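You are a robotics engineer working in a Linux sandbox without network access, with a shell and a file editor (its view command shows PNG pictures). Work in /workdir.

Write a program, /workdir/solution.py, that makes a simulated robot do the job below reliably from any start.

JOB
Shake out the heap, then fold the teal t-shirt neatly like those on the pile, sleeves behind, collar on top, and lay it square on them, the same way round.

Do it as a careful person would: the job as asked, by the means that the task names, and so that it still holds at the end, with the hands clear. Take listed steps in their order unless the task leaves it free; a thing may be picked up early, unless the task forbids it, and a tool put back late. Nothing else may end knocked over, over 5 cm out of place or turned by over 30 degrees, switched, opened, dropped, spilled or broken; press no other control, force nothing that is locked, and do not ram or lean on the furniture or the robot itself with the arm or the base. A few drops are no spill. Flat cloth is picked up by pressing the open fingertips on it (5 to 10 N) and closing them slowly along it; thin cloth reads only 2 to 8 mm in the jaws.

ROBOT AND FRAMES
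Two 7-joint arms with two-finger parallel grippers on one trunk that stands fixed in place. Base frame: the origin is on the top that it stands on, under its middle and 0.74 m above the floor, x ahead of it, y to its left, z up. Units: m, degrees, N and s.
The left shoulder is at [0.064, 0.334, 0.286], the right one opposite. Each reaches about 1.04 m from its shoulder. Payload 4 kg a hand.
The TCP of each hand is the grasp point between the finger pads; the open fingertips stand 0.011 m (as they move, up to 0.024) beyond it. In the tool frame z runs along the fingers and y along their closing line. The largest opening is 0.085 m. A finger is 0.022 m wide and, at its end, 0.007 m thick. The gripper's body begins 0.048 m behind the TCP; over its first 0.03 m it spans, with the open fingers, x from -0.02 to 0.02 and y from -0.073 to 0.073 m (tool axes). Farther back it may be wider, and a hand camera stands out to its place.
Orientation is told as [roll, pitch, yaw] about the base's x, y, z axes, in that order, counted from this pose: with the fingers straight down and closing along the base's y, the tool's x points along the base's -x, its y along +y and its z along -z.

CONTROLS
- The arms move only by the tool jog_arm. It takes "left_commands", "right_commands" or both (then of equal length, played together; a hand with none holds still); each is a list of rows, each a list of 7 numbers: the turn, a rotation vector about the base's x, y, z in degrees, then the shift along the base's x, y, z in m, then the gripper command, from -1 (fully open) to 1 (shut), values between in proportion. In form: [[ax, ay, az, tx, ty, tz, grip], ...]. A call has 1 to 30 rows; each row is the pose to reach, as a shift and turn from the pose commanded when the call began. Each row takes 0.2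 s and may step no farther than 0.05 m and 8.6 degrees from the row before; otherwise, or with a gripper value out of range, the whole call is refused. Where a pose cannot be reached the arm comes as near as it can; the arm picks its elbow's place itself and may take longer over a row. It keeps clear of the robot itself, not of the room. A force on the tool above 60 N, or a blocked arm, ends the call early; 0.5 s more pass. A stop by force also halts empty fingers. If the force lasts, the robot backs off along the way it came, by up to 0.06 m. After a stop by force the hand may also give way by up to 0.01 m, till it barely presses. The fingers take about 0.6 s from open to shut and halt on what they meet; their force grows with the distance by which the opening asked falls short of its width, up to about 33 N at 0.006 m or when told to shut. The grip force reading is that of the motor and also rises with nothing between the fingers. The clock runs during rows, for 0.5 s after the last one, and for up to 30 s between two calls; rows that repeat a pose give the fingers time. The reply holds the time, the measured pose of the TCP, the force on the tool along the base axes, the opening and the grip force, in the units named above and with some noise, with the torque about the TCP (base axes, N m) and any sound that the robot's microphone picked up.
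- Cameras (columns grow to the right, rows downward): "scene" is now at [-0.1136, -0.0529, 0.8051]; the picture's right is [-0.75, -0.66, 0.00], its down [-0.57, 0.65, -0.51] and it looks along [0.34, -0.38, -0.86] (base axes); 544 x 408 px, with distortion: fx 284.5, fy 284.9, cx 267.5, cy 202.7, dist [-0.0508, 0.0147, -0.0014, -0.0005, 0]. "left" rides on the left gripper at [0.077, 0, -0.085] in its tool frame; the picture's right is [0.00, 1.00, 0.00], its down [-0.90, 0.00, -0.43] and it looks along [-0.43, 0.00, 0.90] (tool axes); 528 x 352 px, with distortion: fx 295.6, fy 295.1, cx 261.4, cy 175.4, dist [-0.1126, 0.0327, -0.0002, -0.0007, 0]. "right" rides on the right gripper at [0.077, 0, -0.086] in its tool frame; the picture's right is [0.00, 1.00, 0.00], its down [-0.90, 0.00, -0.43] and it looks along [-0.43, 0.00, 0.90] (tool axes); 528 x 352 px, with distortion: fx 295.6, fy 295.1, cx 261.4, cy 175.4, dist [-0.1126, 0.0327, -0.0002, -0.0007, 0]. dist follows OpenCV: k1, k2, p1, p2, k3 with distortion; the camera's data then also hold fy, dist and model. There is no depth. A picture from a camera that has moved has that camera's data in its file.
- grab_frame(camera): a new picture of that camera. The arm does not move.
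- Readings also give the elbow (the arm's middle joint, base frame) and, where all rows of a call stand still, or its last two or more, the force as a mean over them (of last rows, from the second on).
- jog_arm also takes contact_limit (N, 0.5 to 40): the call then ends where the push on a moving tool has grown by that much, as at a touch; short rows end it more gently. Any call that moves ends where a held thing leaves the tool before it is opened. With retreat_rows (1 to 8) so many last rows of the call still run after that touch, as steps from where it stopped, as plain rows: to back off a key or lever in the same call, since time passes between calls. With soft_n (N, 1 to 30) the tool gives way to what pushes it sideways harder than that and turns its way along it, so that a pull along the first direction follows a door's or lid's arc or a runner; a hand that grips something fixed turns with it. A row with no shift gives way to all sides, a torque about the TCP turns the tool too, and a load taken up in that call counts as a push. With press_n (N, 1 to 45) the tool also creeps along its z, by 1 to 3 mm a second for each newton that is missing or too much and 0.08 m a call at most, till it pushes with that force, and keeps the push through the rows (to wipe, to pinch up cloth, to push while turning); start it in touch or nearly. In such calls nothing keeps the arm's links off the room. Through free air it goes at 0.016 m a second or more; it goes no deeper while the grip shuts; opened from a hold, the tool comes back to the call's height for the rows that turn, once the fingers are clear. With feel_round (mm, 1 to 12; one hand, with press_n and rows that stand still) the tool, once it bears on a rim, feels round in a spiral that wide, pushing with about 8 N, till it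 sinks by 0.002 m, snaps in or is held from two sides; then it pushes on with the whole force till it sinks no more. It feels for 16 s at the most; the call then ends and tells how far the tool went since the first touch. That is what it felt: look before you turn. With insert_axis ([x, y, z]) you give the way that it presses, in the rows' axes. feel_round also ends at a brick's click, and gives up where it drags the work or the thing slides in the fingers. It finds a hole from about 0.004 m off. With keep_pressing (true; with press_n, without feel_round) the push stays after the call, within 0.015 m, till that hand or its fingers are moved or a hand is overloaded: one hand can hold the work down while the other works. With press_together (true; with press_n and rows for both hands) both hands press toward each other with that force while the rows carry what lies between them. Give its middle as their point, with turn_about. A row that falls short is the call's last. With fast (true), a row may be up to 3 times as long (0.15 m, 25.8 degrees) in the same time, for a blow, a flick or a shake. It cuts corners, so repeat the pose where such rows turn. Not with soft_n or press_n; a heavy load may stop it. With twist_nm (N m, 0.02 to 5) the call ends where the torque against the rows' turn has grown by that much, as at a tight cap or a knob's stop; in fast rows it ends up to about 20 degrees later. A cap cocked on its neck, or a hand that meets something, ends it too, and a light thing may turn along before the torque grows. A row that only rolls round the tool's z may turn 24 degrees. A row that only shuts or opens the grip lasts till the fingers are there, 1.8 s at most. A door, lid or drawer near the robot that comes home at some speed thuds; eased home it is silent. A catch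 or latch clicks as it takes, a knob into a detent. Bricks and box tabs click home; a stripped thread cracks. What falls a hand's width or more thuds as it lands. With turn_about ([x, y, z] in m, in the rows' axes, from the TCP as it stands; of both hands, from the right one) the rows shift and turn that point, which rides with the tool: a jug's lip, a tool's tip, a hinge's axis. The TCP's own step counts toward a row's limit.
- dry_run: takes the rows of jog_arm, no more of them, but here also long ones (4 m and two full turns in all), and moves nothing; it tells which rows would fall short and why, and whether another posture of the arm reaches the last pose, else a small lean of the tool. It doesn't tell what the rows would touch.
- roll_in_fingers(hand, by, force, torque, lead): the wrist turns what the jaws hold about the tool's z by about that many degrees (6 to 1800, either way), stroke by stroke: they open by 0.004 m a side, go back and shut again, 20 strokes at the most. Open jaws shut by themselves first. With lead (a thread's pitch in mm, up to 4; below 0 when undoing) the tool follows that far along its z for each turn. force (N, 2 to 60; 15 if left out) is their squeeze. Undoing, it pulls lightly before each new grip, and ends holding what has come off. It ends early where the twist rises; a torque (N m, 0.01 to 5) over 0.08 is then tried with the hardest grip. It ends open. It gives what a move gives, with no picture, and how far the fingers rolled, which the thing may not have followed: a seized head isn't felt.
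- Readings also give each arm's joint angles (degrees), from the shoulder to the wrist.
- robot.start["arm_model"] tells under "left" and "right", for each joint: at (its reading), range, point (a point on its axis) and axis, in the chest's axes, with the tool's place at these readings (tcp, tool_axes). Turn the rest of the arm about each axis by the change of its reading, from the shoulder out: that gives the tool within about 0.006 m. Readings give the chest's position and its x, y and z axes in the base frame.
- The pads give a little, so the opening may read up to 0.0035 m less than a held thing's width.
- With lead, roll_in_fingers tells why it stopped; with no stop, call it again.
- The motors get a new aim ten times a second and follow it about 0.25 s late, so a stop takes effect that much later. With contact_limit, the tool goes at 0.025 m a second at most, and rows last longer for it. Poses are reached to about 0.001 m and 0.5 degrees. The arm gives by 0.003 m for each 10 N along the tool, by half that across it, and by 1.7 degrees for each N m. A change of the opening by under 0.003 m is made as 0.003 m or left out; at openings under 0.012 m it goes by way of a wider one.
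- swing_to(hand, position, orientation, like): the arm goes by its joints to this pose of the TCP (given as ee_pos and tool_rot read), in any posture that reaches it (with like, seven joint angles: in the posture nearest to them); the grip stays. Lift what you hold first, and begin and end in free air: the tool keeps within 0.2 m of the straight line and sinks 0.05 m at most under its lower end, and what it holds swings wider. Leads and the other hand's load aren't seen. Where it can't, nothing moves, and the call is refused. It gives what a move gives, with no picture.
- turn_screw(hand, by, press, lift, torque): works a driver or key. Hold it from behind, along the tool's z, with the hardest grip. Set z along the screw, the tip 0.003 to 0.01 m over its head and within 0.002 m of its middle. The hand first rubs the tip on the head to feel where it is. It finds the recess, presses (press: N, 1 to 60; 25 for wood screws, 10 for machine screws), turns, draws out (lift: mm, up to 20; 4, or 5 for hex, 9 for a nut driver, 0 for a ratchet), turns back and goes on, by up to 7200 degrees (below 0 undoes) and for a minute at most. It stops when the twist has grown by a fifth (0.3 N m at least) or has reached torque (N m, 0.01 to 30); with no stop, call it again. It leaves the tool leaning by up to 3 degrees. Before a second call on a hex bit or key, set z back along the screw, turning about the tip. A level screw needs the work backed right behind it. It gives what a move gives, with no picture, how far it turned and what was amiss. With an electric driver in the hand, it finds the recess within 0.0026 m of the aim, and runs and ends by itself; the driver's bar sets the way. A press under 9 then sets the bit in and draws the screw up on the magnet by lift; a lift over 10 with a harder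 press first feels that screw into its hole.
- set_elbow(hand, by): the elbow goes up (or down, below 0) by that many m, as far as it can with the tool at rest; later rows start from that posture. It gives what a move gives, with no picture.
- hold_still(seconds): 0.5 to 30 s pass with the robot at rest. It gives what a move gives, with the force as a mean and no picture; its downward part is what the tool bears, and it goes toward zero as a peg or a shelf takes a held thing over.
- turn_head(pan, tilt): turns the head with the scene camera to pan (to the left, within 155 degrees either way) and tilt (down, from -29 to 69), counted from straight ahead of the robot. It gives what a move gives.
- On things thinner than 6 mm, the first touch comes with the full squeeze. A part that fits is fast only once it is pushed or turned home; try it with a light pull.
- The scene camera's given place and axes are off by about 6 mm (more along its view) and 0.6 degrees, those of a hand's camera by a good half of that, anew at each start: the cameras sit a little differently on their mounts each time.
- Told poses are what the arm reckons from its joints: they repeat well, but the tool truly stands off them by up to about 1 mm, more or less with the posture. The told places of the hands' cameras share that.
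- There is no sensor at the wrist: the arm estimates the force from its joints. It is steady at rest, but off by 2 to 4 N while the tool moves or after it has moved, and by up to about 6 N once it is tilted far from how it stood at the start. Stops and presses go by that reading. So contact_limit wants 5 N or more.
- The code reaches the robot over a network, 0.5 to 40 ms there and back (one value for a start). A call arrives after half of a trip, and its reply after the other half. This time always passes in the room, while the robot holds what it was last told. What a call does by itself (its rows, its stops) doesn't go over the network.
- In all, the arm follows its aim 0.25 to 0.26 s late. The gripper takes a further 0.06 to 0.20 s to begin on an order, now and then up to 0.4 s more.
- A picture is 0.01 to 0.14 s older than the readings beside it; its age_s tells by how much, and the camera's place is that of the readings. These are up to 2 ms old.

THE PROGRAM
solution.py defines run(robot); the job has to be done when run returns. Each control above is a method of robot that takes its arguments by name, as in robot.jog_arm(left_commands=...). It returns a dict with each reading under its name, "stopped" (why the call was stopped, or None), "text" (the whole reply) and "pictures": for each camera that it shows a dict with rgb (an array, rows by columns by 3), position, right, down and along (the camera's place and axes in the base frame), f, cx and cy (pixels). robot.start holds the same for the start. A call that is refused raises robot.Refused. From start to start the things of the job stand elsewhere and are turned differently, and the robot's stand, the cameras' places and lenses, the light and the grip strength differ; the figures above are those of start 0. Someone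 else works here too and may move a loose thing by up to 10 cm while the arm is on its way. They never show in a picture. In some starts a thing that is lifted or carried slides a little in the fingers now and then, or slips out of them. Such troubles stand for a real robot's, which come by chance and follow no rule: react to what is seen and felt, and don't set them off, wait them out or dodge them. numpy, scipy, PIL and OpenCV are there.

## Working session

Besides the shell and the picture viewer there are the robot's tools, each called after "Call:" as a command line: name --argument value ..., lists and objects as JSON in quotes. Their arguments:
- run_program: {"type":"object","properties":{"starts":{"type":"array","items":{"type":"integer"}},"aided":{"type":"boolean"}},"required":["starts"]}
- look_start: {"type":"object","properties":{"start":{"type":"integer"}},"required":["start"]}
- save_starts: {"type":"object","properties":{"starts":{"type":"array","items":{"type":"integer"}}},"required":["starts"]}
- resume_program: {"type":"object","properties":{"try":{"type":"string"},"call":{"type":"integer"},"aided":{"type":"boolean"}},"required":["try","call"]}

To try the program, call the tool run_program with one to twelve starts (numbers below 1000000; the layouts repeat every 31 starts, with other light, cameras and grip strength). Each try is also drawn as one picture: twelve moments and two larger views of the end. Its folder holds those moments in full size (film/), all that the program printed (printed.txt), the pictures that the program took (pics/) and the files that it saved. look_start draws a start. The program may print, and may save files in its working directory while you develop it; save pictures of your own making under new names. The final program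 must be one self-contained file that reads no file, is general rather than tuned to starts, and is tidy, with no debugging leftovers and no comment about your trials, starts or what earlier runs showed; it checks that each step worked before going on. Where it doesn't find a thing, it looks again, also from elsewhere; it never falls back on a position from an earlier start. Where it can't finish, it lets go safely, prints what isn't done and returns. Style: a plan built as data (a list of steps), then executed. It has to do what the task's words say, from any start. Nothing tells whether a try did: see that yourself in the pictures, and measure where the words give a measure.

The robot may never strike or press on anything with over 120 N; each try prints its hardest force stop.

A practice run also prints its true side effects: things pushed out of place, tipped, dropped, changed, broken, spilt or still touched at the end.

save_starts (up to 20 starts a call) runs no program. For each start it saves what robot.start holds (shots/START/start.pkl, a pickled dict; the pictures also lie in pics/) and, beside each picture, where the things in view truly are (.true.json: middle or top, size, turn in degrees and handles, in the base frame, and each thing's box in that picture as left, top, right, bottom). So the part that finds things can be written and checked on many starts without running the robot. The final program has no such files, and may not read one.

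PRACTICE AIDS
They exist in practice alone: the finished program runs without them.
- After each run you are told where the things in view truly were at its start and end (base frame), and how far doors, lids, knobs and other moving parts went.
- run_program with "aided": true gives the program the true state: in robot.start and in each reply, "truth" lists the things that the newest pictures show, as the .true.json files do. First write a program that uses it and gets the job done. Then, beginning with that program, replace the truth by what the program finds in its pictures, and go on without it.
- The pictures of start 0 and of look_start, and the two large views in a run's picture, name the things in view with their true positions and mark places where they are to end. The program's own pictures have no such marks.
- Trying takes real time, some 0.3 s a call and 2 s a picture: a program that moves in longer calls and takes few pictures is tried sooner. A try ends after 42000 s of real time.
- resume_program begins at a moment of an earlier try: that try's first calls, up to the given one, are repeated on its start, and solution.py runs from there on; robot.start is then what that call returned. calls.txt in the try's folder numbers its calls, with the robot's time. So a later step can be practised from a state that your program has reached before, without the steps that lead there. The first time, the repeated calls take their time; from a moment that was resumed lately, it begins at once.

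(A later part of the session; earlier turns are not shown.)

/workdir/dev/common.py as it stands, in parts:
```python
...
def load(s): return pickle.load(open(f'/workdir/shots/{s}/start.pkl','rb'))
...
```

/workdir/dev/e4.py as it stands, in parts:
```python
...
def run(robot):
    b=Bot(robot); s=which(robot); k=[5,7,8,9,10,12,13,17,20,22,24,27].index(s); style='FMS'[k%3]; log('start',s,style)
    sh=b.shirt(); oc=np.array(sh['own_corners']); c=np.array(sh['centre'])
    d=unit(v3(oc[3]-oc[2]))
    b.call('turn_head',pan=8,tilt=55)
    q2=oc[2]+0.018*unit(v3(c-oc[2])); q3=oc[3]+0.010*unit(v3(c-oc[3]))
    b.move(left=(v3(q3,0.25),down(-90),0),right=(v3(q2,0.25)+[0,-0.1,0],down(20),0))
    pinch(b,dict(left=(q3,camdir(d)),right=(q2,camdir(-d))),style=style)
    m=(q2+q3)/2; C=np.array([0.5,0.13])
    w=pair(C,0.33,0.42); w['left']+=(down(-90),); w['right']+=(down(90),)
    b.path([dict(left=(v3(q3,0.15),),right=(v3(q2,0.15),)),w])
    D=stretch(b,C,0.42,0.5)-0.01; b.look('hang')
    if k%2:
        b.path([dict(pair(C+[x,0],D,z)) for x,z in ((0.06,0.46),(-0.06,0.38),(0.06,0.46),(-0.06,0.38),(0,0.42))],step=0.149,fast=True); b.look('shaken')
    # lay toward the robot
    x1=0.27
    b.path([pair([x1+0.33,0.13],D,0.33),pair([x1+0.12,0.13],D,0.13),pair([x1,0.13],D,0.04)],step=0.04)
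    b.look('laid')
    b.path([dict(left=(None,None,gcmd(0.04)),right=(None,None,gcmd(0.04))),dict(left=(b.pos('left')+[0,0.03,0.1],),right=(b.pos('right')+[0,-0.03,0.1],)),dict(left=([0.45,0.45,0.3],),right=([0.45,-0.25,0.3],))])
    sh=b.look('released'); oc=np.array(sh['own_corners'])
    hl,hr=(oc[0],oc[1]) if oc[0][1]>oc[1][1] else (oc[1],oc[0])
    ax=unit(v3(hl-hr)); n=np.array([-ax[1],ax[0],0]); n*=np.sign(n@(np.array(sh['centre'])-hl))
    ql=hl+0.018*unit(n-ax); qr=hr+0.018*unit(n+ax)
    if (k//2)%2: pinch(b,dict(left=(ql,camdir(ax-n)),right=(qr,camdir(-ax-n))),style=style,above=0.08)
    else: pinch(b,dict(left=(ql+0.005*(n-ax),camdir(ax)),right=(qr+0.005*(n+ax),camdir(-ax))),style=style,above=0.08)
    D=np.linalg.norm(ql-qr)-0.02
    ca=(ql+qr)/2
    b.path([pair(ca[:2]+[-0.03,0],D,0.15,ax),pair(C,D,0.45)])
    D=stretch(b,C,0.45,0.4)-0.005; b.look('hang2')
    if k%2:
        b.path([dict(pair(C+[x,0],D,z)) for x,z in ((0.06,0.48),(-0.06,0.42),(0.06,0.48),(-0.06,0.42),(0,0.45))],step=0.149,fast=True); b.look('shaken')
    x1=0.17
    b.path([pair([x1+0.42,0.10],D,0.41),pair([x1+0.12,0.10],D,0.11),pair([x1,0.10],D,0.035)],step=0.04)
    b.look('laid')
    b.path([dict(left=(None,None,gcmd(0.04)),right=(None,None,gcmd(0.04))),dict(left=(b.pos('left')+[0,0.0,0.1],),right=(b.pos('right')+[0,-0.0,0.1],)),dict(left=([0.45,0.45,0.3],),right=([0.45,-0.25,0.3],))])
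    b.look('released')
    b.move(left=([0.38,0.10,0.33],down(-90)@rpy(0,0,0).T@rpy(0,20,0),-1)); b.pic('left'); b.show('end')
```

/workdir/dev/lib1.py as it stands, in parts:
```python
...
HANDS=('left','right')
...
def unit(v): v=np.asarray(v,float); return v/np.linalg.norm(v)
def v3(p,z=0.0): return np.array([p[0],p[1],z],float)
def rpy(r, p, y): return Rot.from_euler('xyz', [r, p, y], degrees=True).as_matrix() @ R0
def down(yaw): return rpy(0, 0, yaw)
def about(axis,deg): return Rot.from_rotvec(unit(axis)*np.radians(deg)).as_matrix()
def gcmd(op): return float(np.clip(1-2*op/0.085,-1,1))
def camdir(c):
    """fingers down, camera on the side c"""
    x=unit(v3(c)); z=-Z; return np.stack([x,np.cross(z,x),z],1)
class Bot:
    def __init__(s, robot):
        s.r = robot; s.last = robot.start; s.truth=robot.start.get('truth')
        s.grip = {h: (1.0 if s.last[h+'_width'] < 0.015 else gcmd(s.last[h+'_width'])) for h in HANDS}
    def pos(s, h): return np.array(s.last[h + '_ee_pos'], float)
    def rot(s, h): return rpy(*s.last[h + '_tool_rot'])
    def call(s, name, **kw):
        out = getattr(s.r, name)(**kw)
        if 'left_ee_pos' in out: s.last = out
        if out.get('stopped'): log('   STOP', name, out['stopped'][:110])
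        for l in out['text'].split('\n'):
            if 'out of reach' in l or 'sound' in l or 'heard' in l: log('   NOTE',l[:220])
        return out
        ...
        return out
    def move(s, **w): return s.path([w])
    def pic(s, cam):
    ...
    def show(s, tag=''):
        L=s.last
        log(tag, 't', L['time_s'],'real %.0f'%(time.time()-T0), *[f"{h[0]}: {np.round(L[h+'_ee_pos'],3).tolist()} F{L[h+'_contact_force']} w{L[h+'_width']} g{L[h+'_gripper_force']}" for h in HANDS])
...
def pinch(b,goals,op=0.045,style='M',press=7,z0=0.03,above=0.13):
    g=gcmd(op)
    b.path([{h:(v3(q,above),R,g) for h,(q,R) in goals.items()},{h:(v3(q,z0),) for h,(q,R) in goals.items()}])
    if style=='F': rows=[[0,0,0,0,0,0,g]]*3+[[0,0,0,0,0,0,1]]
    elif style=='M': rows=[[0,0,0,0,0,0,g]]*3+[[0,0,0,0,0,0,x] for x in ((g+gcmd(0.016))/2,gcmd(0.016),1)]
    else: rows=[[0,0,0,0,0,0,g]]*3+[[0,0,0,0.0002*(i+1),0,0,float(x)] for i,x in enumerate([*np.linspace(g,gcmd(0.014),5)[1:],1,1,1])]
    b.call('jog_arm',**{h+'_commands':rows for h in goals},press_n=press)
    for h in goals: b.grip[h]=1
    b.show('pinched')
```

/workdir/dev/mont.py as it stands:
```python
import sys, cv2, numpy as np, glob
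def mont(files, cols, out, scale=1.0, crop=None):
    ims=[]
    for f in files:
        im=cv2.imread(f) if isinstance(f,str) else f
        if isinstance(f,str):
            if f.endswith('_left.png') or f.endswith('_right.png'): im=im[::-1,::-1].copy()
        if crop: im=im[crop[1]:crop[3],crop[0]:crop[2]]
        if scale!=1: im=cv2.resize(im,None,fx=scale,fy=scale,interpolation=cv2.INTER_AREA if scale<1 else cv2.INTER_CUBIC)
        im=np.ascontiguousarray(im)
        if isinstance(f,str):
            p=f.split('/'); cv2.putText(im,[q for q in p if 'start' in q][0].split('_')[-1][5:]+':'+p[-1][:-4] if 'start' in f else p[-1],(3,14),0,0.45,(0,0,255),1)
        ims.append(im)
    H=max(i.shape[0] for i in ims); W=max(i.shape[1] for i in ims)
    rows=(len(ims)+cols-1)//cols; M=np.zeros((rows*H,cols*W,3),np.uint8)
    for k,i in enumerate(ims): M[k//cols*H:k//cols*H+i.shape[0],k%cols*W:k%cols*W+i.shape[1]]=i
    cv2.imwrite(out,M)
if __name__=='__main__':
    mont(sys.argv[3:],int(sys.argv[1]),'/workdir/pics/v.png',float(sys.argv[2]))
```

Call:
run_program --starts '[5,7,8,9,10,12,13,17,20,22,24,27]' --aided true

```text
start 5: the program ran to its end; ended at 28 s after 22 calls; force stops 0; side effects: none; picture: runs/007_start5/film.png
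truly, at the start (base frame, m): teal t-shirt middle [0.587, 0.054, 0.031], its own corners (two of the hem, then the upper outer ends) [[0.573, 0.13, 0.001], [0.589, 0.059, 0.002], [0.491, -0.006, 0.001], [0.657, 0.114, 0.001]], the middle of its top edge [0.571, -0.033, 0.005], 21% lying open; folded teal t-shirt middle [0.596, -0.239, 0.031], turned 180.0 degrees; folded teal t-shirt middle [0.586, -0.238, 0.01], turned 177.0 degrees
truly, at the end (base frame, m): teal t-shirt middle [0.587, 0.054, 0.031], its own corners (two of the hem, then the upper outer ends) [[0.573, 0.13, 0.001], [0.589, 0.059, 0.002], [0.491, -0.006, 0.001], [0.657, 0.114, 0.001]], the middle of its top edge [0.571, -0.033, 0.005], 21% lying open; folded teal t-shirt middle [0.596, -0.239, 0.031], turned 180.0 degrees; folded teal t-shirt middle [0.586, -0.238, 0.01], turned 177.0 degrees

start 7: the program ran to its end; ended at 35 s after 26 calls; force stops 0; side effects: none; picture: runs/007_start7/film.png
truly, at the start (base frame, m): teal t-shirt middle [0.506, 0.031, 0.031], its own corners (two of the hem, then the upper outer ends) [[0.491, 0.107, 0.001], [0.508, 0.037, 0.002], [0.411, -0.031, 0.001], [0.575, 0.093, 0.001]], the middle of its top edge [0.492, -0.056, 0.005], 20% lying open; folded teal t-shirt middle [0.476, -0.238, 0.031], turned -174.0 degrees; folded teal t-shirt middle [0.471, -0.24, 0.01], turned -177.0 degrees
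truly, at the end (base frame, m): teal t-shirt middle [0.506, 0.031, 0.031], its own corners (two of the hem, then the upper outer ends) [[0.491, 0.107, 0.001], [0.508, 0.037, 0.002], [0.411, -0.031, 0.001], [0.575, 0.093, 0.001]], the middle of its top edge [0.492, -0.056, 0.005], 20% lying open; folded teal t-shirt middle [0.476, -0.238, 0.031], turned -174.0 degrees; folded teal t-shirt middle [0.471, -0.24, 0.01], turned -177.0 degrees

start 8: the program ran to its end; ended at 29 s after 22 calls; force stops 0; side effects: none; picture: runs/007_start8/film.png
truly, at the start (base frame, m): teal t-shirt middle [0.497, 0.089, 0.031], its own corners (two of the hem, then the upper outer ends) [[0.483, 0.166, 0.001], [0.499, 0.095, 0.002], [0.401, 0.029, 0.001], [0.567, 0.15, 0.001]], the middle of its top edge [0.481, 0.002, 0.005], 20% lying open; folded teal t-shirt middle [0.472, -0.235, 0.031], turned 179.0 degrees; folded teal t-shirt middle [0.462, -0.233, 0.01], turned 176.0 degrees
truly, at the end (base frame, m): teal t-shirt middle [0.497, 0.089, 0.031], its own corners (two of the hem, then the upper outer ends) [[0.483, 0.166, 0.001], [0.499, 0.095, 0.002], [0.401, 0.029, 0.001], [0.567, 0.15, 0.001]], the middle of its top edge [0.481, 0.002, 0.005], 20% lying open; folded teal t-shirt middle [0.472, -0.235, 0.031], turned 179.0 degrees; folded teal t-shirt middle [0.462, -0.233, 0.01], turned 176.0 degrees

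start 9: the program ran to its end; ended at 30 s after 26 calls; force stops 0; side effects: none; picture: runs/007_start9/film.png
truly, at the start (base frame, m): teal t-shirt middle [0.508, 0.061, 0.031], its own corners (two of the hem, then the upper outer ends) [[0.5, 0.138, 0.001], [0.511, 0.066, 0.002], [0.407, 0.009, 0.001], [0.583, 0.115, 0.001]], the middle of its top edge [0.485, -0.024, 0.005], 21% lying open; folded teal t-shirt middle [0.451, -0.222, 0.031], turned -165.0 degrees; folded teal t-shirt middle [0.449, -0.224, 0.01], turned -168.0 degrees
truly, at the end (base frame, m): teal t-shirt middle [0.508, 0.061, 0.031], its own corners (two of the hem, then the upper outer ends) [[0.5, 0.138, 0.001], [0.511, 0.066, 0.002], [0.407, 0.009, 0.001], [0.583, 0.115, 0.001]], the middle of its top edge [0.485, -0.024, 0.005], 21% lying open

start 10: the program ran to its end; ended at 40 s after 22 calls; force stops 0; side effects: none; picture: runs/007_start10/film.png
truly, at the start (base frame, m): teal t-shirt middle [0.426, 0.065, 0.031], its own corners (two of the hem, then the upper outer ends) [[0.404, 0.14, 0.001], [0.428, 0.071, 0.002], [0.337, -0.005, 0.001], [0.49, 0.133, 0.001]], the middle of its top edge [0.419, -0.023, 0.005], 20% lying open; folded teal t-shirt middle [0.454, -0.237, 0.031], turned -179.0 degrees; folded teal t-shirt middle [0.445, -0.236, 0.01], turned 179.0 degrees
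truly, at the end (base frame, m): teal t-shirt middle [0.453, 0.094, 0.024], its own corners (two of the hem, then the upper outer ends) [[0.394, 0.11, 0.001], [0.428, 0.099, 0.005], [0.354, 0.006, 0.001], [0.484, 0.171, 0.001]], the middle of its top edge [0.449, 0.005, 0.008], 21% lying open; folded teal t-shirt middle [0.454, -0.237, 0.031], turned -179.0 degrees; folded teal t-shirt middle [0.445, -0.236, 0.01], turned 179.0 degrees

start 12: the program ran to its end; ended at 36 s after 26 calls; force stops 0; side effects: none; picture: runs/007_start12/film.png
truly, at the start (base frame, m): teal t-shirt middle [0.617, 0.063, 0.031], its own corners (two of the hem, then the upper outer ends) [[0.613, 0.141, 0.001], [0.62, 0.068, 0.002], [0.513, 0.017, 0.001], [0.695, 0.114, 0.001]], the middle of its top edge [0.589, -0.02, 0.005], 21% lying open; folded teal t-shirt middle [0.519, -0.213, 0.031], turned -177.0 degrees; folded teal t-shirt middle [0.511, -0.213, 0.01], turned -180.0 degrees
truly, at the end (base frame, m): teal t-shirt middle [0.617, 0.063, 0.031], its own corners (two of the hem, then the upper outer ends) [[0.613, 0.141, 0.001], [0.62, 0.068, 0.002], [0.513, 0.017, 0.001], [0.695, 0.114, 0.001]], the middle of its top edge [0.589, -0.02, 0.005], 21% lying open; folded teal t-shirt middle [0.519, -0.213, 0.031], turned -177.0 degrees

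start 13: the program ran to its end; ended at 34 s after 22 calls; force stops 0; side effects: none; picture: runs/007_start13/film.png
truly, at the start (base frame, m): teal t-shirt middle [0.509, 0.074, 0.031], its own corners (two of the hem, then the upper outer ends) [[0.5, 0.151, 0.001], [0.511, 0.079, 0.002], [0.409, 0.02, 0.001], [0.583, 0.13, 0.001]], the middle of its top edge [0.488, -0.012, 0.005], 20% lying open; folded teal t-shirt middle [0.578, -0.238, 0.031], turned -179.0 degrees; folded teal t-shirt middle [0.569, -0.237, 0.01], turned 178.0 degrees
truly, at the end (base frame, m): teal t-shirt middle [0.509, 0.074, 0.031], its own corners (two of the hem, then the upper outer ends) [[0.5, 0.151, 0.001], [0.511, 0.079, 0.002], [0.409, 0.02, 0.001], [0.583, 0.13, 0.001]], the middle of its top edge [0.488, -0.012, 0.005], 20% lying open; folded teal t-shirt middle [0.578, -0.238, 0.031], turned -179.0 degrees; folded teal t-shirt middle [0.569, -0.237, 0.01], turned 178.0 degrees

start 17: the program ran to its end; ended at 34 s after 26 calls; force stops 0; side effects: none; picture: runs/007_start17/film.png
truly, at the start (base frame, m): teal t-shirt middle [0.523, 0.077, 0.031], its own corners (two of the hem, then the upper outer ends) [[0.525, 0.155, 0.001], [0.526, 0.082, 0.002], [0.416, 0.038, 0.001], [0.604, 0.122, 0.001]], the middle of its top edge [0.489, -0.004, 0.005], 20% lying open; folded teal t-shirt middle [0.503, -0.241, 0.031], turned 176.0 degrees; folded teal t-shirt middle [0.49, -0.239, 0.01], turned 173.0 degrees
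truly, at the end (base frame, m): teal t-shirt middle [0.523, 0.077, 0.031], its own corners (two of the hem, then the upper outer ends) [[0.525, 0.155, 0.001], [0.526, 0.082, 0.002], [0.416, 0.038, 0.001], [0.604, 0.122, 0.001]], the middle of its top edge [0.489, -0.004, 0.005], 20% lying open

start 20: the program ran to its end; ended at 28 s after 22 calls; force stops 0; side effects: none; picture: runs/007_start20/film.png
truly, at the start (base frame, m): teal t-shirt middle [0.489, 0.089, 0.031], its own corners (two of the hem, then the upper outer ends) [[0.467, 0.164, 0.001], [0.491, 0.095, 0.002], [0.4, 0.019, 0.001], [0.553, 0.157, 0.001]], the middle of its top edge [0.482, 0.001, 0.005], 20% lying open; folded teal t-shirt middle [0.424, -0.227, 0.031], turned -171.0 degrees; folded teal t-shirt middle [0.422, -0.229, 0.01], turned -173.0 degrees
truly, at the end (base frame, m): teal t-shirt middle [0.489, 0.089, 0.031], its own corners (two of the hem, then the upper outer ends) [[0.467, 0.164, 0.001], [0.491, 0.095, 0.002], [0.4, 0.019, 0.001], [0.553, 0.157, 0.001]], the middle of its top edge [0.482, 0.001, 0.005], 20% lying open; folded teal t-shirt middle [0.424, -0.227, 0.031], turned -171.0 degrees; folded teal t-shirt middle [0.422, -0.229, 0.01], turned -173.0 degrees

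start 22: the program ran to its end; ended at 34 s after 26 calls; force stops 0; side effects: none; picture: runs/007_start22/film.png
truly, at the start (base frame, m): teal t-shirt middle [0.607, 0.056, 0.031], its own corners (two of the hem, then the upper outer ends) [[0.61, 0.134, 0.001], [0.61, 0.061, 0.002], [0.5, 0.018, 0.001], [0.688, 0.1, 0.001]], the middle of its top edge [0.572, -0.025, 0.005], 20% lying open; folded teal t-shirt middle [0.459, -0.221, 0.031], turned -172.0 degrees; folded teal t-shirt middle [0.456, -0.223, 0.01], turned -175.0 degrees
truly, at the end (base frame, m): teal t-shirt middle [0.607, 0.056, 0.031], its own corners (two of the hem, then the upper outer ends) [[0.61, 0.134, 0.001], [0.61, 0.061, 0.002], [0.5, 0.018, 0.001], [0.688, 0.1, 0.001]], the middle of its top edge [0.572, -0.025, 0.005], 20% lying open; folded teal t-shirt middle [0.459, -0.221, 0.031], turned -172.0 degrees

start 24: the program ran to its end; ended at 32 s after 22 calls; force stops 0; side effects: none; picture: runs/007_start24/film.png
truly, at the start (base frame, m): teal t-shirt middle [0.56, 0.091, 0.031], its own corners (two of the hem, then the upper outer ends) [[0.58, 0.167, 0.001], [0.565, 0.096, 0.002], [0.448, 0.077, 0.001], [0.65, 0.117, 0.001]], the middle of its top edge [0.51, 0.019, 0.005], 20% lying open; folded teal t-shirt middle [0.483, -0.236, 0.031], turned -174.0 degrees; folded teal t-shirt middle [0.478, -0.238, 0.01], turned -176.0 degrees
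truly, at the end (base frame, m): teal t-shirt middle [0.56, 0.091, 0.031], its own corners (two of the hem, then the upper outer ends) [[0.58, 0.167, 0.001], [0.565, 0.096, 0.002], [0.448, 0.077, 0.001], [0.65, 0.117, 0.001]], the middle of its top edge [0.51, 0.019, 0.005], 20% lying open; folded teal t-shirt middle [0.483, -0.236, 0.031], turned -174.0 degrees

start 27: the program ran to its end; ended at 42 s after 26 calls; force stops 0; side effects: none; picture: runs/007_start27/film.png
truly, at the start (base frame, m): teal t-shirt middle [0.618, 0.065, 0.031], its own corners (two of the hem, then the upper outer ends) [[0.608, 0.142, 0.001], [0.62, 0.07, 0.002], [0.519, 0.01, 0.001], [0.692, 0.122, 0.001]], the middle of its top edge [0.597, -0.021, 0.005], 20% lying open; folded teal t-shirt middle [0.538, -0.21, 0.031], turned -172.0 degrees; folded teal t-shirt middle [0.535, -0.212, 0.01], turned -175.0 degrees
truly, at the end (base frame, m): teal t-shirt middle [0.618, 0.065, 0.031], its own corners (two of the hem, then the upper outer ends) [[0.608, 0.142, 0.001], [0.62, 0.07, 0.002], [0.519, 0.01, 0.001], [0.692, 0.122, 0.001]], the middle of its top edge [0.597, -0.021, 0.005], 20% lying open; folded teal t-shirt middle [0.538, -0.21, 0.031], turned -172.0 degrees; folded teal t-shirt middle [0.535, -0.212, 0.01], turned -175.0 degrees
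```

```bash
cd /workdir; head -8 runs/007_start8/log.txt | cut -c1-330; echo; head -8 runs/007_start27/log.txt | cut -c1-330; for s in 5 7 9 10 12 13 17 20 22 24; do sed -n 2,3p runs/007_start$s/log.txt | cut -c1-200; done; python3 dev/mont.py 4 0.7 $(ls runs/007_start8/film/*.png | head -4)
```

```text
start 8 S
   NOTE left hand out of reach, approached as far as the arm can: row 10 (row 10: joint 6, 7 at its end (1 is at the shoulder); short by 0.012 m and 9.0 degrees)
   short left 0.031
   short right 0.014
   NOTE left hand out of reach, approached as far as the arm can: row 1 (row 1: joint 6, 7 at its end (1 is at the shoulder); short by 0.012 m and 7.0 degrees)
   short left 0.23
   short right 0.235
pinched t 8.7 real 6 l: [0.541, 0.165, 0.244] F[-0.4, -0.3, 2.1] w0.0 g19.4 r: [0.42, -0.064, 0.21] F[0.2, 2.0, 0.4] w0.0 g19.6

start 27 S
   NOTE left hand out of reach, approached as far as the arm can: row 7 (row 7: joint 6, 7 at its end (1 is at the shoulder); short by 0.003 m and 1.0 degrees)
   short left 0.117
   short right 0.061
   NOTE left hand out of reach, approached as far as the arm can: row 1 (row 1: joint 6, 7 at its end (1 is at the shoulder); short by 0.015 m and 8.0 degrees)
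   short left 0.279
   short right 0.269
pinched t 7.6 real 5 l: [0.594, 0.18, 0.272] F[-0.9, -1.4, 1.3] w0.0 g31.5 r: [0.523, -0.125, 0.236] F[0.7, 0.2, 1.3] w0.0 g29.7
   NOTE left hand out of reach, approached as far as the arm can: row 9 (row 9: joint 6, 7 at its end (1 is at the shoulder); short by 0.023 m and 8.0 degrees)
   short left 0.086
   NOTE left hand out of reach, approached as far as the arm can: row 10 (row 10: joint 6, 7 at its end (1 is at the shoulder); short by 0.012 m and 6.0 degrees)
   short left 0.043
   NOTE left hand out of reach, approached as far as the arm can: row 10 (row 10: joint 6, 7 at its end (1 is at the shoulder); short by 0.018 m and 8.0 degrees)
   short left 0.053
   NOTE left hand out of reach, approached as far as the arm can: row 11 (row 11: joint 6, 7 at its end (1 is at the shoulder); short by 0.003 m and 2.0 degrees)
   short left 0.014
   NOTE left hand out of reach, approached as far as the arm can: row 8 (row 8: joint 6, 7 at its end (1 is at the shoulder); short by 0.013 m and 4.0 degrees)
   short left 0.107
   NOTE left hand out of reach, approached as far as the arm can: row 9 (row 9: joint 6, 7 at its end (1 is at the shoulder); short by 0.006 m and 3.0 degrees)
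   short left 0.047
   NOTE left hand out of reach, approached as far as the arm can: row 9 (row 9: joint 6, 7 at its end (1 is at the shoulder); short by 0.004 m and 2.0 degrees)
   short left 0.057
   NOTE left hand out of reach, approached as far as the arm can: row 10 (row 10: joint 6, 7 at its end (1 is at the shoulder); short by 0.007 m and 8.0 degrees)
   short left 0.02
   NOTE left hand out of reach, approached as far as the arm can: row 8 (row 8: joint 6, 7 at its end (1 is at the shoulder); short by 0.012 m and 3.0 degrees)
   short left 0.116
   NOTE left hand out of reach, approached as far as the arm can: row 8 (row 8: joint 6, 7 at its end (1 is at the shoulder); short by 0.003 m and 1.0 degrees)
   short left 0.086
```

View /workdir/pics/v.png

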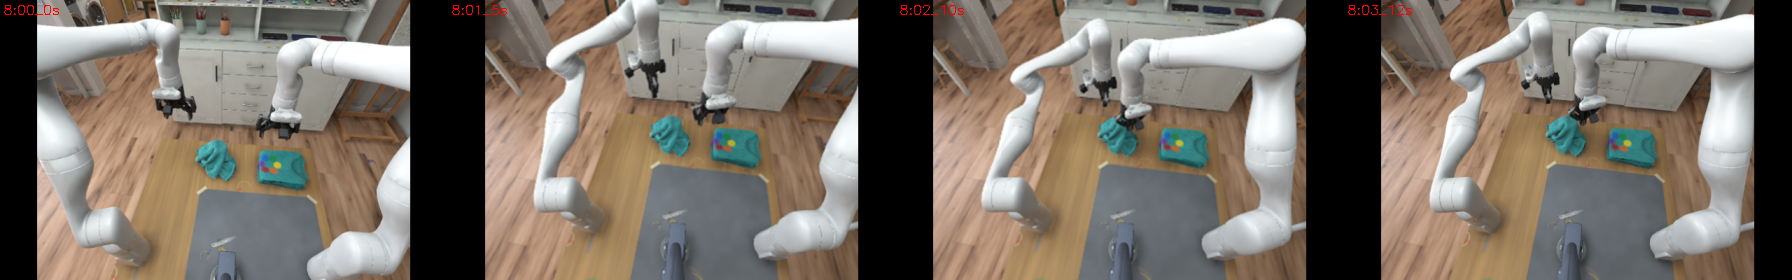

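```bash
cd /workdir/dev; cat > kin.py <<'E'
SHOULDER={'left':np.array([0.06,0.33,0.286]),'right':np.array([0.06,-0.33,0.286])}
UPPER,FORE,WRIST=0.421,0.314,0.3095
def posture(h,pos,R):
    """elbow-up posture: wrist distance, wrist bend, roll (deg), elbow, wrist"""
    S=SHOULDER[h]; W=np.asarray(pos)-WRIST*R[:,2]; d=np.linalg.norm(W-S); u=(W-S)/d
    dd=min(d,UPPER+FORE-1e-3); a=(UPPER**2-FORE**2+dd*dd)/(2*dd); n=unit(Z-u*u[2])
    E=S+a*u+np.sqrt(max(UPPER**2-a*a,0))*n; f=unit(W-E)
    bend=np.degrees(np.arccos(np.clip(f@R[:,2],-1,1)))
    roll=np.degrees(np.arctan2(f@R[:,1],f@R[:,0]))
    return d,bend,(-roll if h=='left' else roll),E,W
E
python3 - <<'E'
import os; os.chdir('/tmp')
exec(open('/workdir/dev/lib1.py').read()); exec(open('/workdir/dev/kin.py').read())
import pickle
for s in (0,1,8,14):
    d=pickle.load(open(f'/workdir/shots/{s}/start.pkl','rb'))
    for h in HANDS:
        p=posture(h,d[h+'_ee_pos'],rpy(*d[h+'_tool_rot'])); print(h,np.round(p[:3],2),d[h+'_joint angles'][5:],np.round(p[3],2),d[h+'_elbow'])
for h,p,r,j in [('left',[.5,.3,.3],(0,0,90),(76.6,77.3)),('right',[.5,-.3,.3],(0,0,-90),(76.9,81.7)),('left',[.35,.12,.3],(0,0,180),(72.8,-39.6)),('left',[.433,.12,.341],(0,-33,180),(117.5,-36)),('left',[.467,.089,.22],(0,0,0),(69,128))]:
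    print(h,np.round(posture(h,p,rpy(*r))[:3],2),j)
E
```

```text
left [  0.67  97.35 137.91] [97.5, 138.2] [0.23 0.18 0.64] [0.2311, 0.182, 0.641]
right [   0.55   71.84 -141.2 ] [72.1, -135.5] [ 0.19 -0.44  0.67] [0.2049, -0.4171, 0.6709]
left [   0.5    76.13 -148.78] [76.4, -143.7] [0.12 0.36 0.7 ] [0.1269, 0.346, 0.7009]
right [  0.6   86.27 131.64] [86.4, 132.3] [ 0.17 -0.21  0.67] [0.169, -0.2111, 0.675]
left [  0.54  74.46 166.9 ] [77.5, 149.0] [0.2  0.3  0.68] [0.2331, 0.3929, 0.6639]
right [  0.52  70.46 153.64] [71.8, 141.4] [ 0.17 -0.27  0.69] [0.2071, -0.3349, 0.68]
left [   0.58   75.92 -139.45] [76.3, -132.9] [0.2  0.45 0.66] [0.223, 0.431, 0.6601]
right [  0.6   84.2  130.79] [84.3, 130.5] [ 0.17 -0.2   0.67] [0.1771, -0.2067, 0.671]
left [ 0.55 76.2  86.1 ] (76.6, 77.3)
right [ 0.55 76.2  86.1 ] (76.9, 81.7)
left [  0.48  72.69 -35.91] (72.8, -39.6)
left [  0.66 118.58 -24.3 ] (117.5, -36)
left [  0.53  64.95 149.37] (69, 128)
```

```bash
cd /workdir/dev; python3 - <<'E'
s=open('lib1.py').read()
s=s.replace("class Bot:",open('kin.py').read()+"class Bot:")
s=s.replace("    def move(s, **w)","""    def unwind(s, **goals):
        '''roll the wrists on the spot to the roll that the goal poses need'''
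        cmd={}
        for h,g in goals.items():
            want=posture(h,g[0],g[1])[2]; now=posture(h,s.pos(h),s.rot(h))[2]; j=s.last[h+'_joint angles'][6]
            now+=360*round((j-now)/360)
            by=np.clip(want,-150,150)-now
            if abs(by)>50: cmd[h]=by*(1 if h=='left' else -1)
        if cmd:
            n=int(np.ceil(max(abs(v) for v in cmd.values())/23))
            s.call('jog_arm',**{h+'_commands':[[*(s.rot(h)[:,2]*v*(i+1)/n).tolist(),0,0,0,s.grip[h]] for i in range(n)] for h,v in cmd.items()})
    def move(s, **w)""")
s=s.replace("    g=gcmd(op)\n","    g=gcmd(op)\n    b.unwind(**{h:(v3(q,above),R) for h,(q,R) in goals.items()})\n")
s=s.replace("    if style=='F'","    if any(abs(b.pos(h)[2]-z0)>0.03 for h in goals): b.show('NOT DOWN'); raise SystemExit\n    if style=='F'")
open('lib1.py','w').write(s)
s=open('e4.py').read()
s=s.replace("    b.move(left=(v3(q3,0.25),down(-90),0),right=(v3(q2,0.25)+[0,-0.1,0],down(20),0))\n","")
s=s.replace("pinch(b,dict(left=(q3,camdir(d)),right=(q2,camdir(-d))),style=style)","pinch(b,dict(left=(q3,camdir(d)),right=(q2,camdir(-d))),style=style,above=0.16)")
s=s.replace("""    if (k//2)%2: pinch(b,dict(left=(ql,camdir(ax-n)),right=(qr,camdir(-ax-n))),style=style,above=0.08)
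    else: pinch(b,dict(left=(ql+0.005*(n-ax),camdir(ax)),right=(qr+0.005*(n+ax),camdir(-ax))),style=style,above=0.08)""",
"""    if (k//2)%2: pinch(b,dict(left=(ql,camdir(ax-n)),right=(qr,camdir(-ax-n))),style=style,above=0.08)
    else: pinch(b,dict(left=(ql+0.005*(n-ax),camdir(ax)),right=(qr+0.005*(n+ax),camdir(-ax))),style=style,above=0.08)""")
s=s.replace("left=([0.45,0.45,0.3],),right=([0.45,-0.25,0.3],)","left=([0.45,0.42,0.25],),right=([0.45,-0.2,0.25],)")
s=s.replace("down(-90)@rpy(0,0,0).T@rpy(0,20,0)","about([1,0,0],20)@down(-90)").replace("[0.38,0.10,0.33]","[0.38,0.06,0.33]")
open('e4.py','w').write(s)
E
cat lib1.py ids.py e4.py > ../solution.py
```

```text
(no output)
```

Call:
run_program --starts '[5,7,8,9,10,12,13,17,20,22,24,27]' --aided true

```text
start 5: the program ran to its end; ended at 52 s after 23 calls; force stops 0; side effects: none; picture: runs/008_start5/film.png
truly, at the start (base frame, m): teal t-shirt middle [0.587, 0.054, 0.031], its own corners (two of the hem, then the upper outer ends) [[0.573, 0.13, 0.001], [0.589, 0.059, 0.002], [0.491, -0.006, 0.001], [0.657, 0.114, 0.001]], the middle of its top edge [0.571, -0.033, 0.005], 21% lying open; folded teal t-shirt middle [0.596, -0.239, 0.031], turned 180.0 degrees; folded teal t-shirt middle [0.586, -0.238, 0.01], turned 177.0 degrees
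truly, at the end (base frame, m): teal t-shirt middle [0.551, 0.107, 0.016], its own corners (two of the hem, then the upper outer ends) [[0.473, 0.287, 0.002], [0.511, 0.099, 0.001], [0.506, -0.117, 0.011], [0.62, 0.246, 0.006]], the middle of its top edge [0.604, 0.053, 0.002], 36% lying open

start 7: the program ran to its end; ended at 57 s after 27 calls; force stops 0; side effects: none; picture: runs/008_start7/film.png
truly, at the start (base frame, m): teal t-shirt middle [0.506, 0.031, 0.031], its own corners (two of the hem, then the upper outer ends) [[0.491, 0.107, 0.001], [0.508, 0.037, 0.002], [0.411, -0.031, 0.001], [0.575, 0.093, 0.001]], the middle of its top edge [0.492, -0.056, 0.005], 20% lying open; folded teal t-shirt middle [0.476, -0.238, 0.031], turned -174.0 degrees; folded teal t-shirt middle [0.471, -0.24, 0.01], turned -177.0 degrees
truly, at the end (base frame, m): teal t-shirt middle [0.545, 0.0, 0.023], its own corners (two of the hem, then the upper outer ends) [[0.56, 0.213, 0.002], [0.504, -0.02, 0.002], [0.56, -0.137, 0.003], [0.598, -0.005, 0.007]], the middle of its top edge [0.57, -0.007, 0.025], 24% lying open

start 8: the program ran to its end; ended at 52 s after 23 calls; force stops 0; side effects: class tee on the floor; picture: runs/008_start8/film.png
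truly, at the start (base frame, m): teal t-shirt middle [0.497, 0.089, 0.031], its own corners (two of the hem, then the upper outer ends) [[0.483, 0.166, 0.001], [0.499, 0.095, 0.002], [0.401, 0.029, 0.001], [0.567, 0.15, 0.001]], the middle of its top edge [0.481, 0.002, 0.005], 20% lying open; folded teal t-shirt middle [0.472, -0.235, 0.031], turned 179.0 degrees; folded teal t-shirt middle [0.462, -0.233, 0.01], turned 176.0 degrees
truly, at the end (base frame, m):

start 9: the program ran to its end; ended at 46 s after 27 calls; force stops 0; side effects: none; picture: runs/008_start9/film.png
truly, at the start (base frame, m): teal t-shirt middle [0.508, 0.061, 0.031], its own corners (two of the hem, then the upper outer ends) [[0.5, 0.138, 0.001], [0.511, 0.066, 0.002], [0.407, 0.009, 0.001], [0.583, 0.115, 0.001]], the middle of its top edge [0.485, -0.024, 0.005], 21% lying open; folded teal t-shirt middle [0.451, -0.222, 0.031], turned -165.0 degrees; folded teal t-shirt middle [0.449, -0.224, 0.01], turned -168.0 degrees
truly, at the end (base frame, m): teal t-shirt middle [0.537, 0.078, 0.011], its own corners (two of the hem, then the upper outer ends) [[0.545, 0.291, 0.002], [0.56, 0.088, 0.002], [0.461, -0.087, 0.007], [0.627, 0.179, -0.057]], the middle of its top edge [0.573, 0.002, 0.002], 36% lying open; folded teal t-shirt middle [0.451, -0.222, 0.031], turned -165.0 degrees; folded teal t-shirt middle [0.449, -0.224, 0.01], turned -168.0 degrees

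start 10: the program ran to its end; ended at 56 s after 23 calls; force stops 0; side effects: none; picture: runs/008_start10/film.png
truly, at the start (base frame, m): teal t-shirt middle [0.426, 0.065, 0.031], its own corners (two of the hem, then the upper outer ends) [[0.404, 0.14, 0.001], [0.428, 0.071, 0.002], [0.337, -0.005, 0.001], [0.49, 0.133, 0.001]], the middle of its top edge [0.419, -0.023, 0.005], 20% lying open; folded teal t-shirt middle [0.454, -0.237, 0.031], turned -179.0 degrees; folded teal t-shirt middle [0.445, -0.236, 0.01], turned 179.0 degrees
truly, at the end (base frame, m): teal t-shirt middle [0.537, 0.101, 0.014], its own corners (two of the hem, then the upper outer ends) [[0.55, 0.31, 0.005], [0.531, 0.147, 0.002], [0.459, -0.115, 0.021], [0.602, 0.232, 0.01]], the middle of its top edge [0.621, 0.011, 0.002], 39% lying open

start 12: the program ran to its end; ended at 56 s after 27 calls; force stops 0; side effects: none; picture: runs/008_start12/film.png
truly, at the start (base frame, m): teal t-shirt middle [0.617, 0.063, 0.031], its own corners (two of the hem, then the upper outer ends) [[0.613, 0.141, 0.001], [0.62, 0.068, 0.002], [0.513, 0.017, 0.001], [0.695, 0.114, 0.001]], the middle of its top edge [0.589, -0.02, 0.005], 21% lying open; folded teal t-shirt middle [0.519, -0.213, 0.031], turned -177.0 degrees; folded teal t-shirt middle [0.511, -0.213, 0.01], turned -180.0 degrees
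truly, at the end (base frame, m): teal t-shirt middle [0.547, 0.077, 0.015], its own corners (two of the hem, then the upper outer ends) [[0.576, 0.282, 0.002], [0.611, 0.031, 0.002], [0.518, -0.086, 0.005], [0.65, 0.169, 0.009]], the middle of its top edge [0.571, 0.036, 0.012], 32% lying open

start 13: the program ran to its end; ended at 46 s after 23 calls; force stops 0; side effects: none; picture: runs/008_start13/film.png
truly, at the start (base frame, m): teal t-shirt middle [0.509, 0.074, 0.031], its own corners (two of the hem, then the upper outer ends) [[0.5, 0.151, 0.001], [0.511, 0.079, 0.002], [0.409, 0.02, 0.001], [0.583, 0.13, 0.001]], the middle of its top edge [0.488, -0.012, 0.005], 20% lying open; folded teal t-shirt middle [0.578, -0.238, 0.031], turned -179.0 degrees; folded teal t-shirt middle [0.569, -0.237, 0.01], turned 178.0 degrees
truly, at the end (base frame, m): teal t-shirt middle [0.585, 0.067, 0.016], its own corners (two of the hem, then the upper outer ends) [[0.556, 0.228, 0.002], [0.512, -0.059, 0.002], [0.525, -0.121, 0.013], [0.687, 0.217, 0.012]], the middle of its top edge [0.598, 0.009, 0.002], 34% lying open; folded teal t-shirt middle [0.578, -0.238, 0.031], turned -179.0 degrees

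start 17: the program ran to its end; ended at 45 s after 27 calls; force stops 0; side effects: none; picture: runs/008_start17/film.png
truly, at the start (base frame, m): teal t-shirt middle [0.523, 0.077, 0.031], its own corners (two of the hem, then the upper outer ends) [[0.525, 0.155, 0.001], [0.526, 0.082, 0.002], [0.416, 0.038, 0.001], [0.604, 0.122, 0.001]], the middle of its top edge [0.489, -0.004, 0.005], 20% lying open; folded teal t-shirt middle [0.503, -0.241, 0.031], turned 176.0 degrees; folded teal t-shirt middle [0.49, -0.239, 0.01], turned 173.0 degrees
truly, at the end (base frame, m): teal t-shirt middle [0.531, 0.008, 0.02], its own corners (two of the hem, then the upper outer ends) [[0.537, 0.215, 0.002], [0.511, -0.066, 0.001], [0.405, -0.083, 0.005], [0.608, 0.009, 0.009]], the middle of its top edge [0.519, -0.044, 0.023], 29% lying open; folded teal t-shirt middle [0.503, -0.241, 0.031], turned 176.0 degrees

start 20: the program ran to its end; ended at 52 s after 23 calls; force stops 0; side effects: none; picture: runs/008_start20/film.png
truly, at the start (base frame, m): teal t-shirt middle [0.489, 0.089, 0.031], its own corners (two of the hem, then the upper outer ends) [[0.467, 0.164, 0.001], [0.491, 0.095, 0.002], [0.4, 0.019, 0.001], [0.553, 0.157, 0.001]], the middle of its top edge [0.482, 0.001, 0.005], 20% lying open; folded teal t-shirt middle [0.424, -0.227, 0.031], turned -171.0 degrees; folded teal t-shirt middle [0.422, -0.229, 0.01], turned -173.0 degrees
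truly, at the end (base frame, m): teal t-shirt middle [0.551, 0.076, 0.005], its own corners (two of the hem, then the upper outer ends) [[0.454, 0.17, 0.007], [0.544, -0.044, 0.008], [0.506, -0.133, 0.013], [0.629, 0.199, -0.003]], the middle of its top edge [0.625, 0.012, -0.032], 41% lying open

start 22: the program ran to its end; ended at 50 s after 27 calls; force stops 0; side effects: none; picture: runs/008_start22/film.png
truly, at the start (base frame, m): teal t-shirt middle [0.607, 0.056, 0.031], its own corners (two of the hem, then the upper outer ends) [[0.61, 0.134, 0.001], [0.61, 0.061, 0.002], [0.5, 0.018, 0.001], [0.688, 0.1, 0.001]], the middle of its top edge [0.572, -0.025, 0.005], 20% lying open; folded teal t-shirt middle [0.459, -0.221, 0.031], turned -172.0 degrees; folded teal t-shirt middle [0.456, -0.223, 0.01], turned -175.0 degrees
truly, at the end (base frame, m): teal t-shirt middle [0.553, 0.067, 0.014], its own corners (two of the hem, then the upper outer ends) [[0.528, 0.268, 0.002], [0.587, 0.018, 0.002], [0.547, -0.1, 0.004], [0.654, 0.182, 0.016]], the middle of its top edge [0.568, 0.038, 0.016], 36% lying open

start 24: the program ran to its end; ended at 57 s after 23 calls; force stops 0; side effects: none; picture: runs/008_start24/film.png
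truly, at the start (base frame, m): teal t-shirt middle [0.56, 0.091, 0.031], its own corners (two of the hem, then the upper outer ends) [[0.58, 0.167, 0.001], [0.565, 0.096, 0.002], [0.448, 0.077, 0.001], [0.65, 0.117, 0.001]], the middle of its top edge [0.51, 0.019, 0.005], 20% lying open; folded teal t-shirt middle [0.483, -0.236, 0.031], turned -174.0 degrees; folded teal t-shirt middle [0.478, -0.238, 0.01], turned -176.0 degrees
truly, at the end (base frame, m): teal t-shirt middle [0.567, -0.041, 0.025], its own corners (two of the hem, then the upper outer ends) [[0.604, -0.056, 0.002], [0.65, -0.158, 0.002], [0.484, -0.107, 0.023], [0.587, 0.029, 0.007]], the middle of its top edge [0.624, -0.064, 0.007], 22% lying open; folded teal t-shirt middle [0.483, -0.236, 0.031], turned -174.0 degrees; folded teal t-shirt middle [0.478, -0.238, 0.01], turned -176.0 degrees

start 27: the program ran to its end; ended at 60 s after 27 calls; force stops 0; side effects: none; picture: runs/008_start27/film.png
truly, at the start (base frame, m): teal t-shirt middle [0.618, 0.065, 0.031], its own corners (two of the hem, then the upper outer ends) [[0.608, 0.142, 0.001], [0.62, 0.07, 0.002], [0.519, 0.01, 0.001], [0.692, 0.122, 0.001]], the middle of its top edge [0.597, -0.021, 0.005], 20% lying open; folded teal t-shirt middle [0.538, -0.21, 0.031], turned -172.0 degrees; folded teal t-shirt middle [0.535, -0.212, 0.01], turned -175.0 degrees
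truly, at the end (base frame, m): teal t-shirt middle [0.545, 0.056, 0.015], its own corners (two of the hem, then the upper outer ends) [[0.538, 0.287, 0.002], [0.513, 0.128, 0.002], [0.483, -0.059, 0.001], [0.6, 0.128, 0.003]], the middle of its top edge [0.577, -0.024, 0.019], 31% lying open; folded teal t-shirt middle [0.538, -0.21, 0.031], turned -172.0 degrees
```

```bash
cd /workdir; cut -c1-220 runs/008_start13/log.txt; for s in 5 7 8 9 10 12 13 17 20 22 24 27; do echo $s $(grep -m1 pinched runs/008_start$s/log.txt | cut -c1-170) $(tail -1 runs/008_start$s/log.txt | cut -c1-24); done; f=""; for s in 5 7 8 13; do f="$f $(ls runs/008_start$s/pics/*scene.png | tail -n +2 | head -3)"; done; python3 dev/mont.py 4 0.75 $(ls runs/008_start13/pics/*scene.png | tail -n +2) $(ls runs/008_start5/pics/*scene.png | tail -n +2)
```

```text
start 13 F
pinched t 11.5 real 117 l: [0.577, 0.124, 0.03] F[-1.1, 1.3, 6.8] w0.0076 g15.1 r: [0.427, 0.029, 0.026] F[1.1, -1.2, 5.9] w0.0044 g21.6
   NOTE right hand out of reach, approached as far as the arm can: row 9 (row 9: joint 6, 7 at its end (1 is at the shoulder); short by 0.011 m and 2.0 degrees)
   short left 0.084
   short right 0.087
   NOTE right hand out of reach, approached as far as the arm can: row 1 (row 1: joint 6, 7 at its end (1 is at the shoulder); short by 0.023 m and 0.0 degrees)
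   short left 0.11
   short right 0.124
taut t 16.6 real 261 l: [0.513, 0.285, 0.367] F[-0.3, 0.1, 0.1] w0.0072 g14.0 r: [0.476, -0.025, 0.344] F[0.8, 1.4, -1.6] w0.0044 g21.4
hang t 16.6 real 263 l: [0.513, 0.285, 0.367] F[-0.3, 0.1, 0.1] w0.0072 g14.0 r: [0.476, -0.025, 0.344] F[0.8, 1.4, -1.6] w0.0044 g21.4
      own [[0.479, 0.315, 0.091], [0.47, 0.041, 0.066], [0.472, -0.039, 0.322], [0.518, 0.298, 0.345]] neck [0.5, 0.142, 0.218] top 0.366 open 0.17
   NOTE right hand out of reach, approached as far as the arm can: row 1 (row 1: joint 6, 7 at its end (1 is at the shoulder); short by 0.028 m and 0.0 degrees)
   short left 0.412
   short right 0.368
laid t 17.6 real 293 l: [0.535, 0.284, 0.356] F[-0.4, 1.2, 1.0] w0.0072 g15.0 r: [0.479, -0.026, 0.343] F[-0.4, 0.3, -1.4] w0.0044 g22.0
      own [[0.498, 0.294, 0.077], [0.479, 0.032, 0.063], [0.475, -0.039, 0.321], [0.539, 0.298, 0.335]] neck [0.518, 0.137, 0.212] top 0.356 open 0.17
   NOTE right hand out of reach, approached as far as the arm can: row 2 (row 2: joint 6, 7 at its end (1 is at the shoulder); short by 0.03 m and 0.0 degrees)
   short left 0.208
   short right 0.2
released t 19.0 real 319 l: [0.535, 0.293, 0.391] F[-1.0, -0.2, 0.5] w0.04 g0.0 r: [0.478, -0.028, 0.348] F[1.3, 0.8, -1.6] w0.0404 g0.1
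      own [[0.485, 0.301, 0.002], [0.474, 0.033, 0.001], [0.464, -0.036, 0.001], [0.554, 0.296, 0.009]] neck [0.52, 0.114, 0.004] top 0.065 open 0.29
pinched t 30.6 real 454 l: [0.497, 0.287, 0.032] F[-1.8, -0.8, 7.8] w0.0084 g21.0 r: [0.488, 0.047, 0.034] F[0.4, 1.5, 6.8] w0.008 g19.6
   NOTE right hand out of reach, approached as far as the arm can: row 10 (row 10: joint 6, 7 at its end (1 is at the shoulder); short by 0.01 m and 0.0 degrees)
   short right 0.014
   STOP jog_arm stopped in row 1 (left hand): the force on the tool changed by as much as was asked; the commanded pose now li
taut t 37.2 real 633 l: [0.5, 0.27, 0.449] F[-0.5, -1.6, -0.9] w0.008 g19.9 r: [0.498, -0.01, 0.441] F[2.0, 2.8, -0.2] w0.0076 g18.3
hang2 t 37.2 real 635 l: [0.5, 0.27, 0.449] F[-0.5, -1.6, -0.9] w0.008 g19.9 r: [0.498, -0.01, 0.441] F[2.0, 2.8, -0.2] w0.0076 g18.3
      own [[0.49, 0.311, 0.356], [0.49, 0.066, 0.208], [0.475, -0.056, 0.353], [0.528, 0.29, 0.412]] neck [0.522, 0.067, 0.362] top 0.454 open 0.2
   NOTE right hand out of reach, approached as far as the arm can: row 3 (row 3: joint 6 at its end (1 is at the shoulder); short by 0.034 m and 0.0 degrees)
   short left 0.563
   short right 0.546
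laid t 38.9 real 678 l: [0.59, 0.238, 0.409] F[-0.8, -0.7, 0.0] w0.008 g20.6 r: [0.558, -0.03, 0.418] F[0.0, 1.6, -0.5] w0.0076 g17.8
      own [[0.583, 0.281, 0.316], [0.555, 0.03, 0.179], [0.537, -0.078, 0.332], [0.62, 0.257, 0.372]] neck [0.592, 0.038, 0.332] top 0.417 open 0.2
   NOTE right hand out of reach, approached as far as the arm can: row 2 (row 2: joint 6 at its end (1 is at the shoulder); short by 0.03 m and 0.0 degrees)
   short left 0.3
   short right 0.265
released t 43.6 real 712 l: [0.591, 0.238, 0.442] F[-0.1, -0.4, -0.1] w0.04 g0.1 r: [0.558, -0.03, 0.422] F[0.8, 0.3, -2.1] w0.0404 g0.1
      own [[0.556, 0.228, 0.002], [0.512, -0.059, 0.002], [0.525, -0.121, 0.013], [0.687, 0.217, 0.012]] neck [0.598, 0.009, 0.002] top 0.061 open 0.34
   NOTE left hand out of reach, approached as far as the arm can: row 7 (row 7: the arm would meet the other arm; short by 0.033 m and 5.0 degrees)
   short left 0.033
end t 45.6 real 714 l: [0.402, 0.08, 0.344] F[0.1, 2.1, -1.0] w0.0852 g0.1 r: [0.558, -0.03, 0.421] F[0.8, 0.2, -2.0] w0.0404 g0.0
5 pinched t 14.7 real 227 l: [0.651, 0.107, 0.029] F[-0.8, -0.7, 7.5] w0.0063 g24.4 r: [0.508, 0.004, 0.026] F[2.0, -0.2, 6.9] w0.0057 g5.4 end t 51.6 real 1045 l:
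7 pinched t 17.0 real 264 l: [0.569, 0.086, 0.028] F[-0.2, 1.9, 7.0] w0.0067 g19.8 r: [0.428, -0.021, 0.026] F[-0.1, -1.5, 6.7] w0.0067 g3.5 end t 56.6 real 1233 l:
8 pinched t 16.5 real 293 l: [0.562, 0.143, 0.03] F[-0.4, 0.5, 7.4] w0.0075 g11.1 r: [0.419, 0.039, 0.026] F[-0.2, -1.4, 7.7] w0.006 g4.3 end t 51.5 real 1047 l:
9 pinched t 10.8 real 104 l: [0.576, 0.11, 0.029] F[0.9, -0.4, 7.3] w0.0074 g14.3 r: [0.425, 0.017, 0.026] F[1.4, -0.7, 6.1] w0.0047 g25.2 end t 45.6 real 845 l: [
10 pinched t 16.8 real 265 l: [0.484, 0.126, 0.029] F[0.9, 2.2, 6.9] w0.008 g9.3 r: [0.352, 0.006, 0.026] F[-0.6, -0.2, 6.2] w0.0061 g4.5 end t 55.9 real 1142 l:
12 pinched t 15.4 real 206 l: [0.689, 0.108, 0.029] F[-0.4, -0.2, 6.7] w0.0068 g18.9 r: [0.532, 0.024, 0.026] F[-0.8, -0.1, 6.9] w0.0043 g31.5 end t 56.2 real 1052 l:
13 pinched t 11.5 real 117 l: [0.577, 0.124, 0.03] F[-1.1, 1.3, 6.8] w0.0076 g15.1 r: [0.427, 0.029, 0.026] F[1.1, -1.2, 5.9] w0.0044 g21.6 end t 45.6 real 714 l: [
17 pinched t 15.5 real 266 l: [0.596, 0.118, 0.03] F[-0.4, -0.2, 6.9] w0.0077 g9.7 r: [0.434, 0.044, 0.026] F[0.6, -4.8, 6.8] w0.0058 g6.2 end t 45.4 real 872 l: [
20 pinched t 16.8 real 314 l: [0.548, 0.15, 0.029] F[-2.5, -0.7, 6.3] w0.0069 g14.5 r: [0.416, 0.03, 0.026] F[-0.1, -4.3, 7.4] w0.006 g5.0 end t 52.1 real 1022 l:
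22 pinched t 13.6 real 148 l: [0.681, 0.094, 0.03] F[0.9, 0.7, 6.6] w0.0072 g14.2 r: [0.52, 0.024, 0.026] F[2.2, -0.9, 6.9] w0.0048 g24.0 end t 50.1 real 832 l: [
24 pinched t 17.7 real 283 l: [0.642, 0.114, 0.028] F[-1.8, 0.5, 7.7] w0.0076 g10.1 r: [0.467, 0.079, 0.027] F[0.4, 0.0, 7.1] w0.0044 g36.1 end t 57.0 real 1096 l:
27 pinched t 17.6 real 290 l: [0.687, 0.116, 0.028] F[-1.6, -2.1, 7.4] w0.0068 g18.3 r: [0.538, 0.019, 0.026] F[-0.3, -3.1, 8.6] w0.0056 g8.4 end t 60.3 real 1094 l:
```

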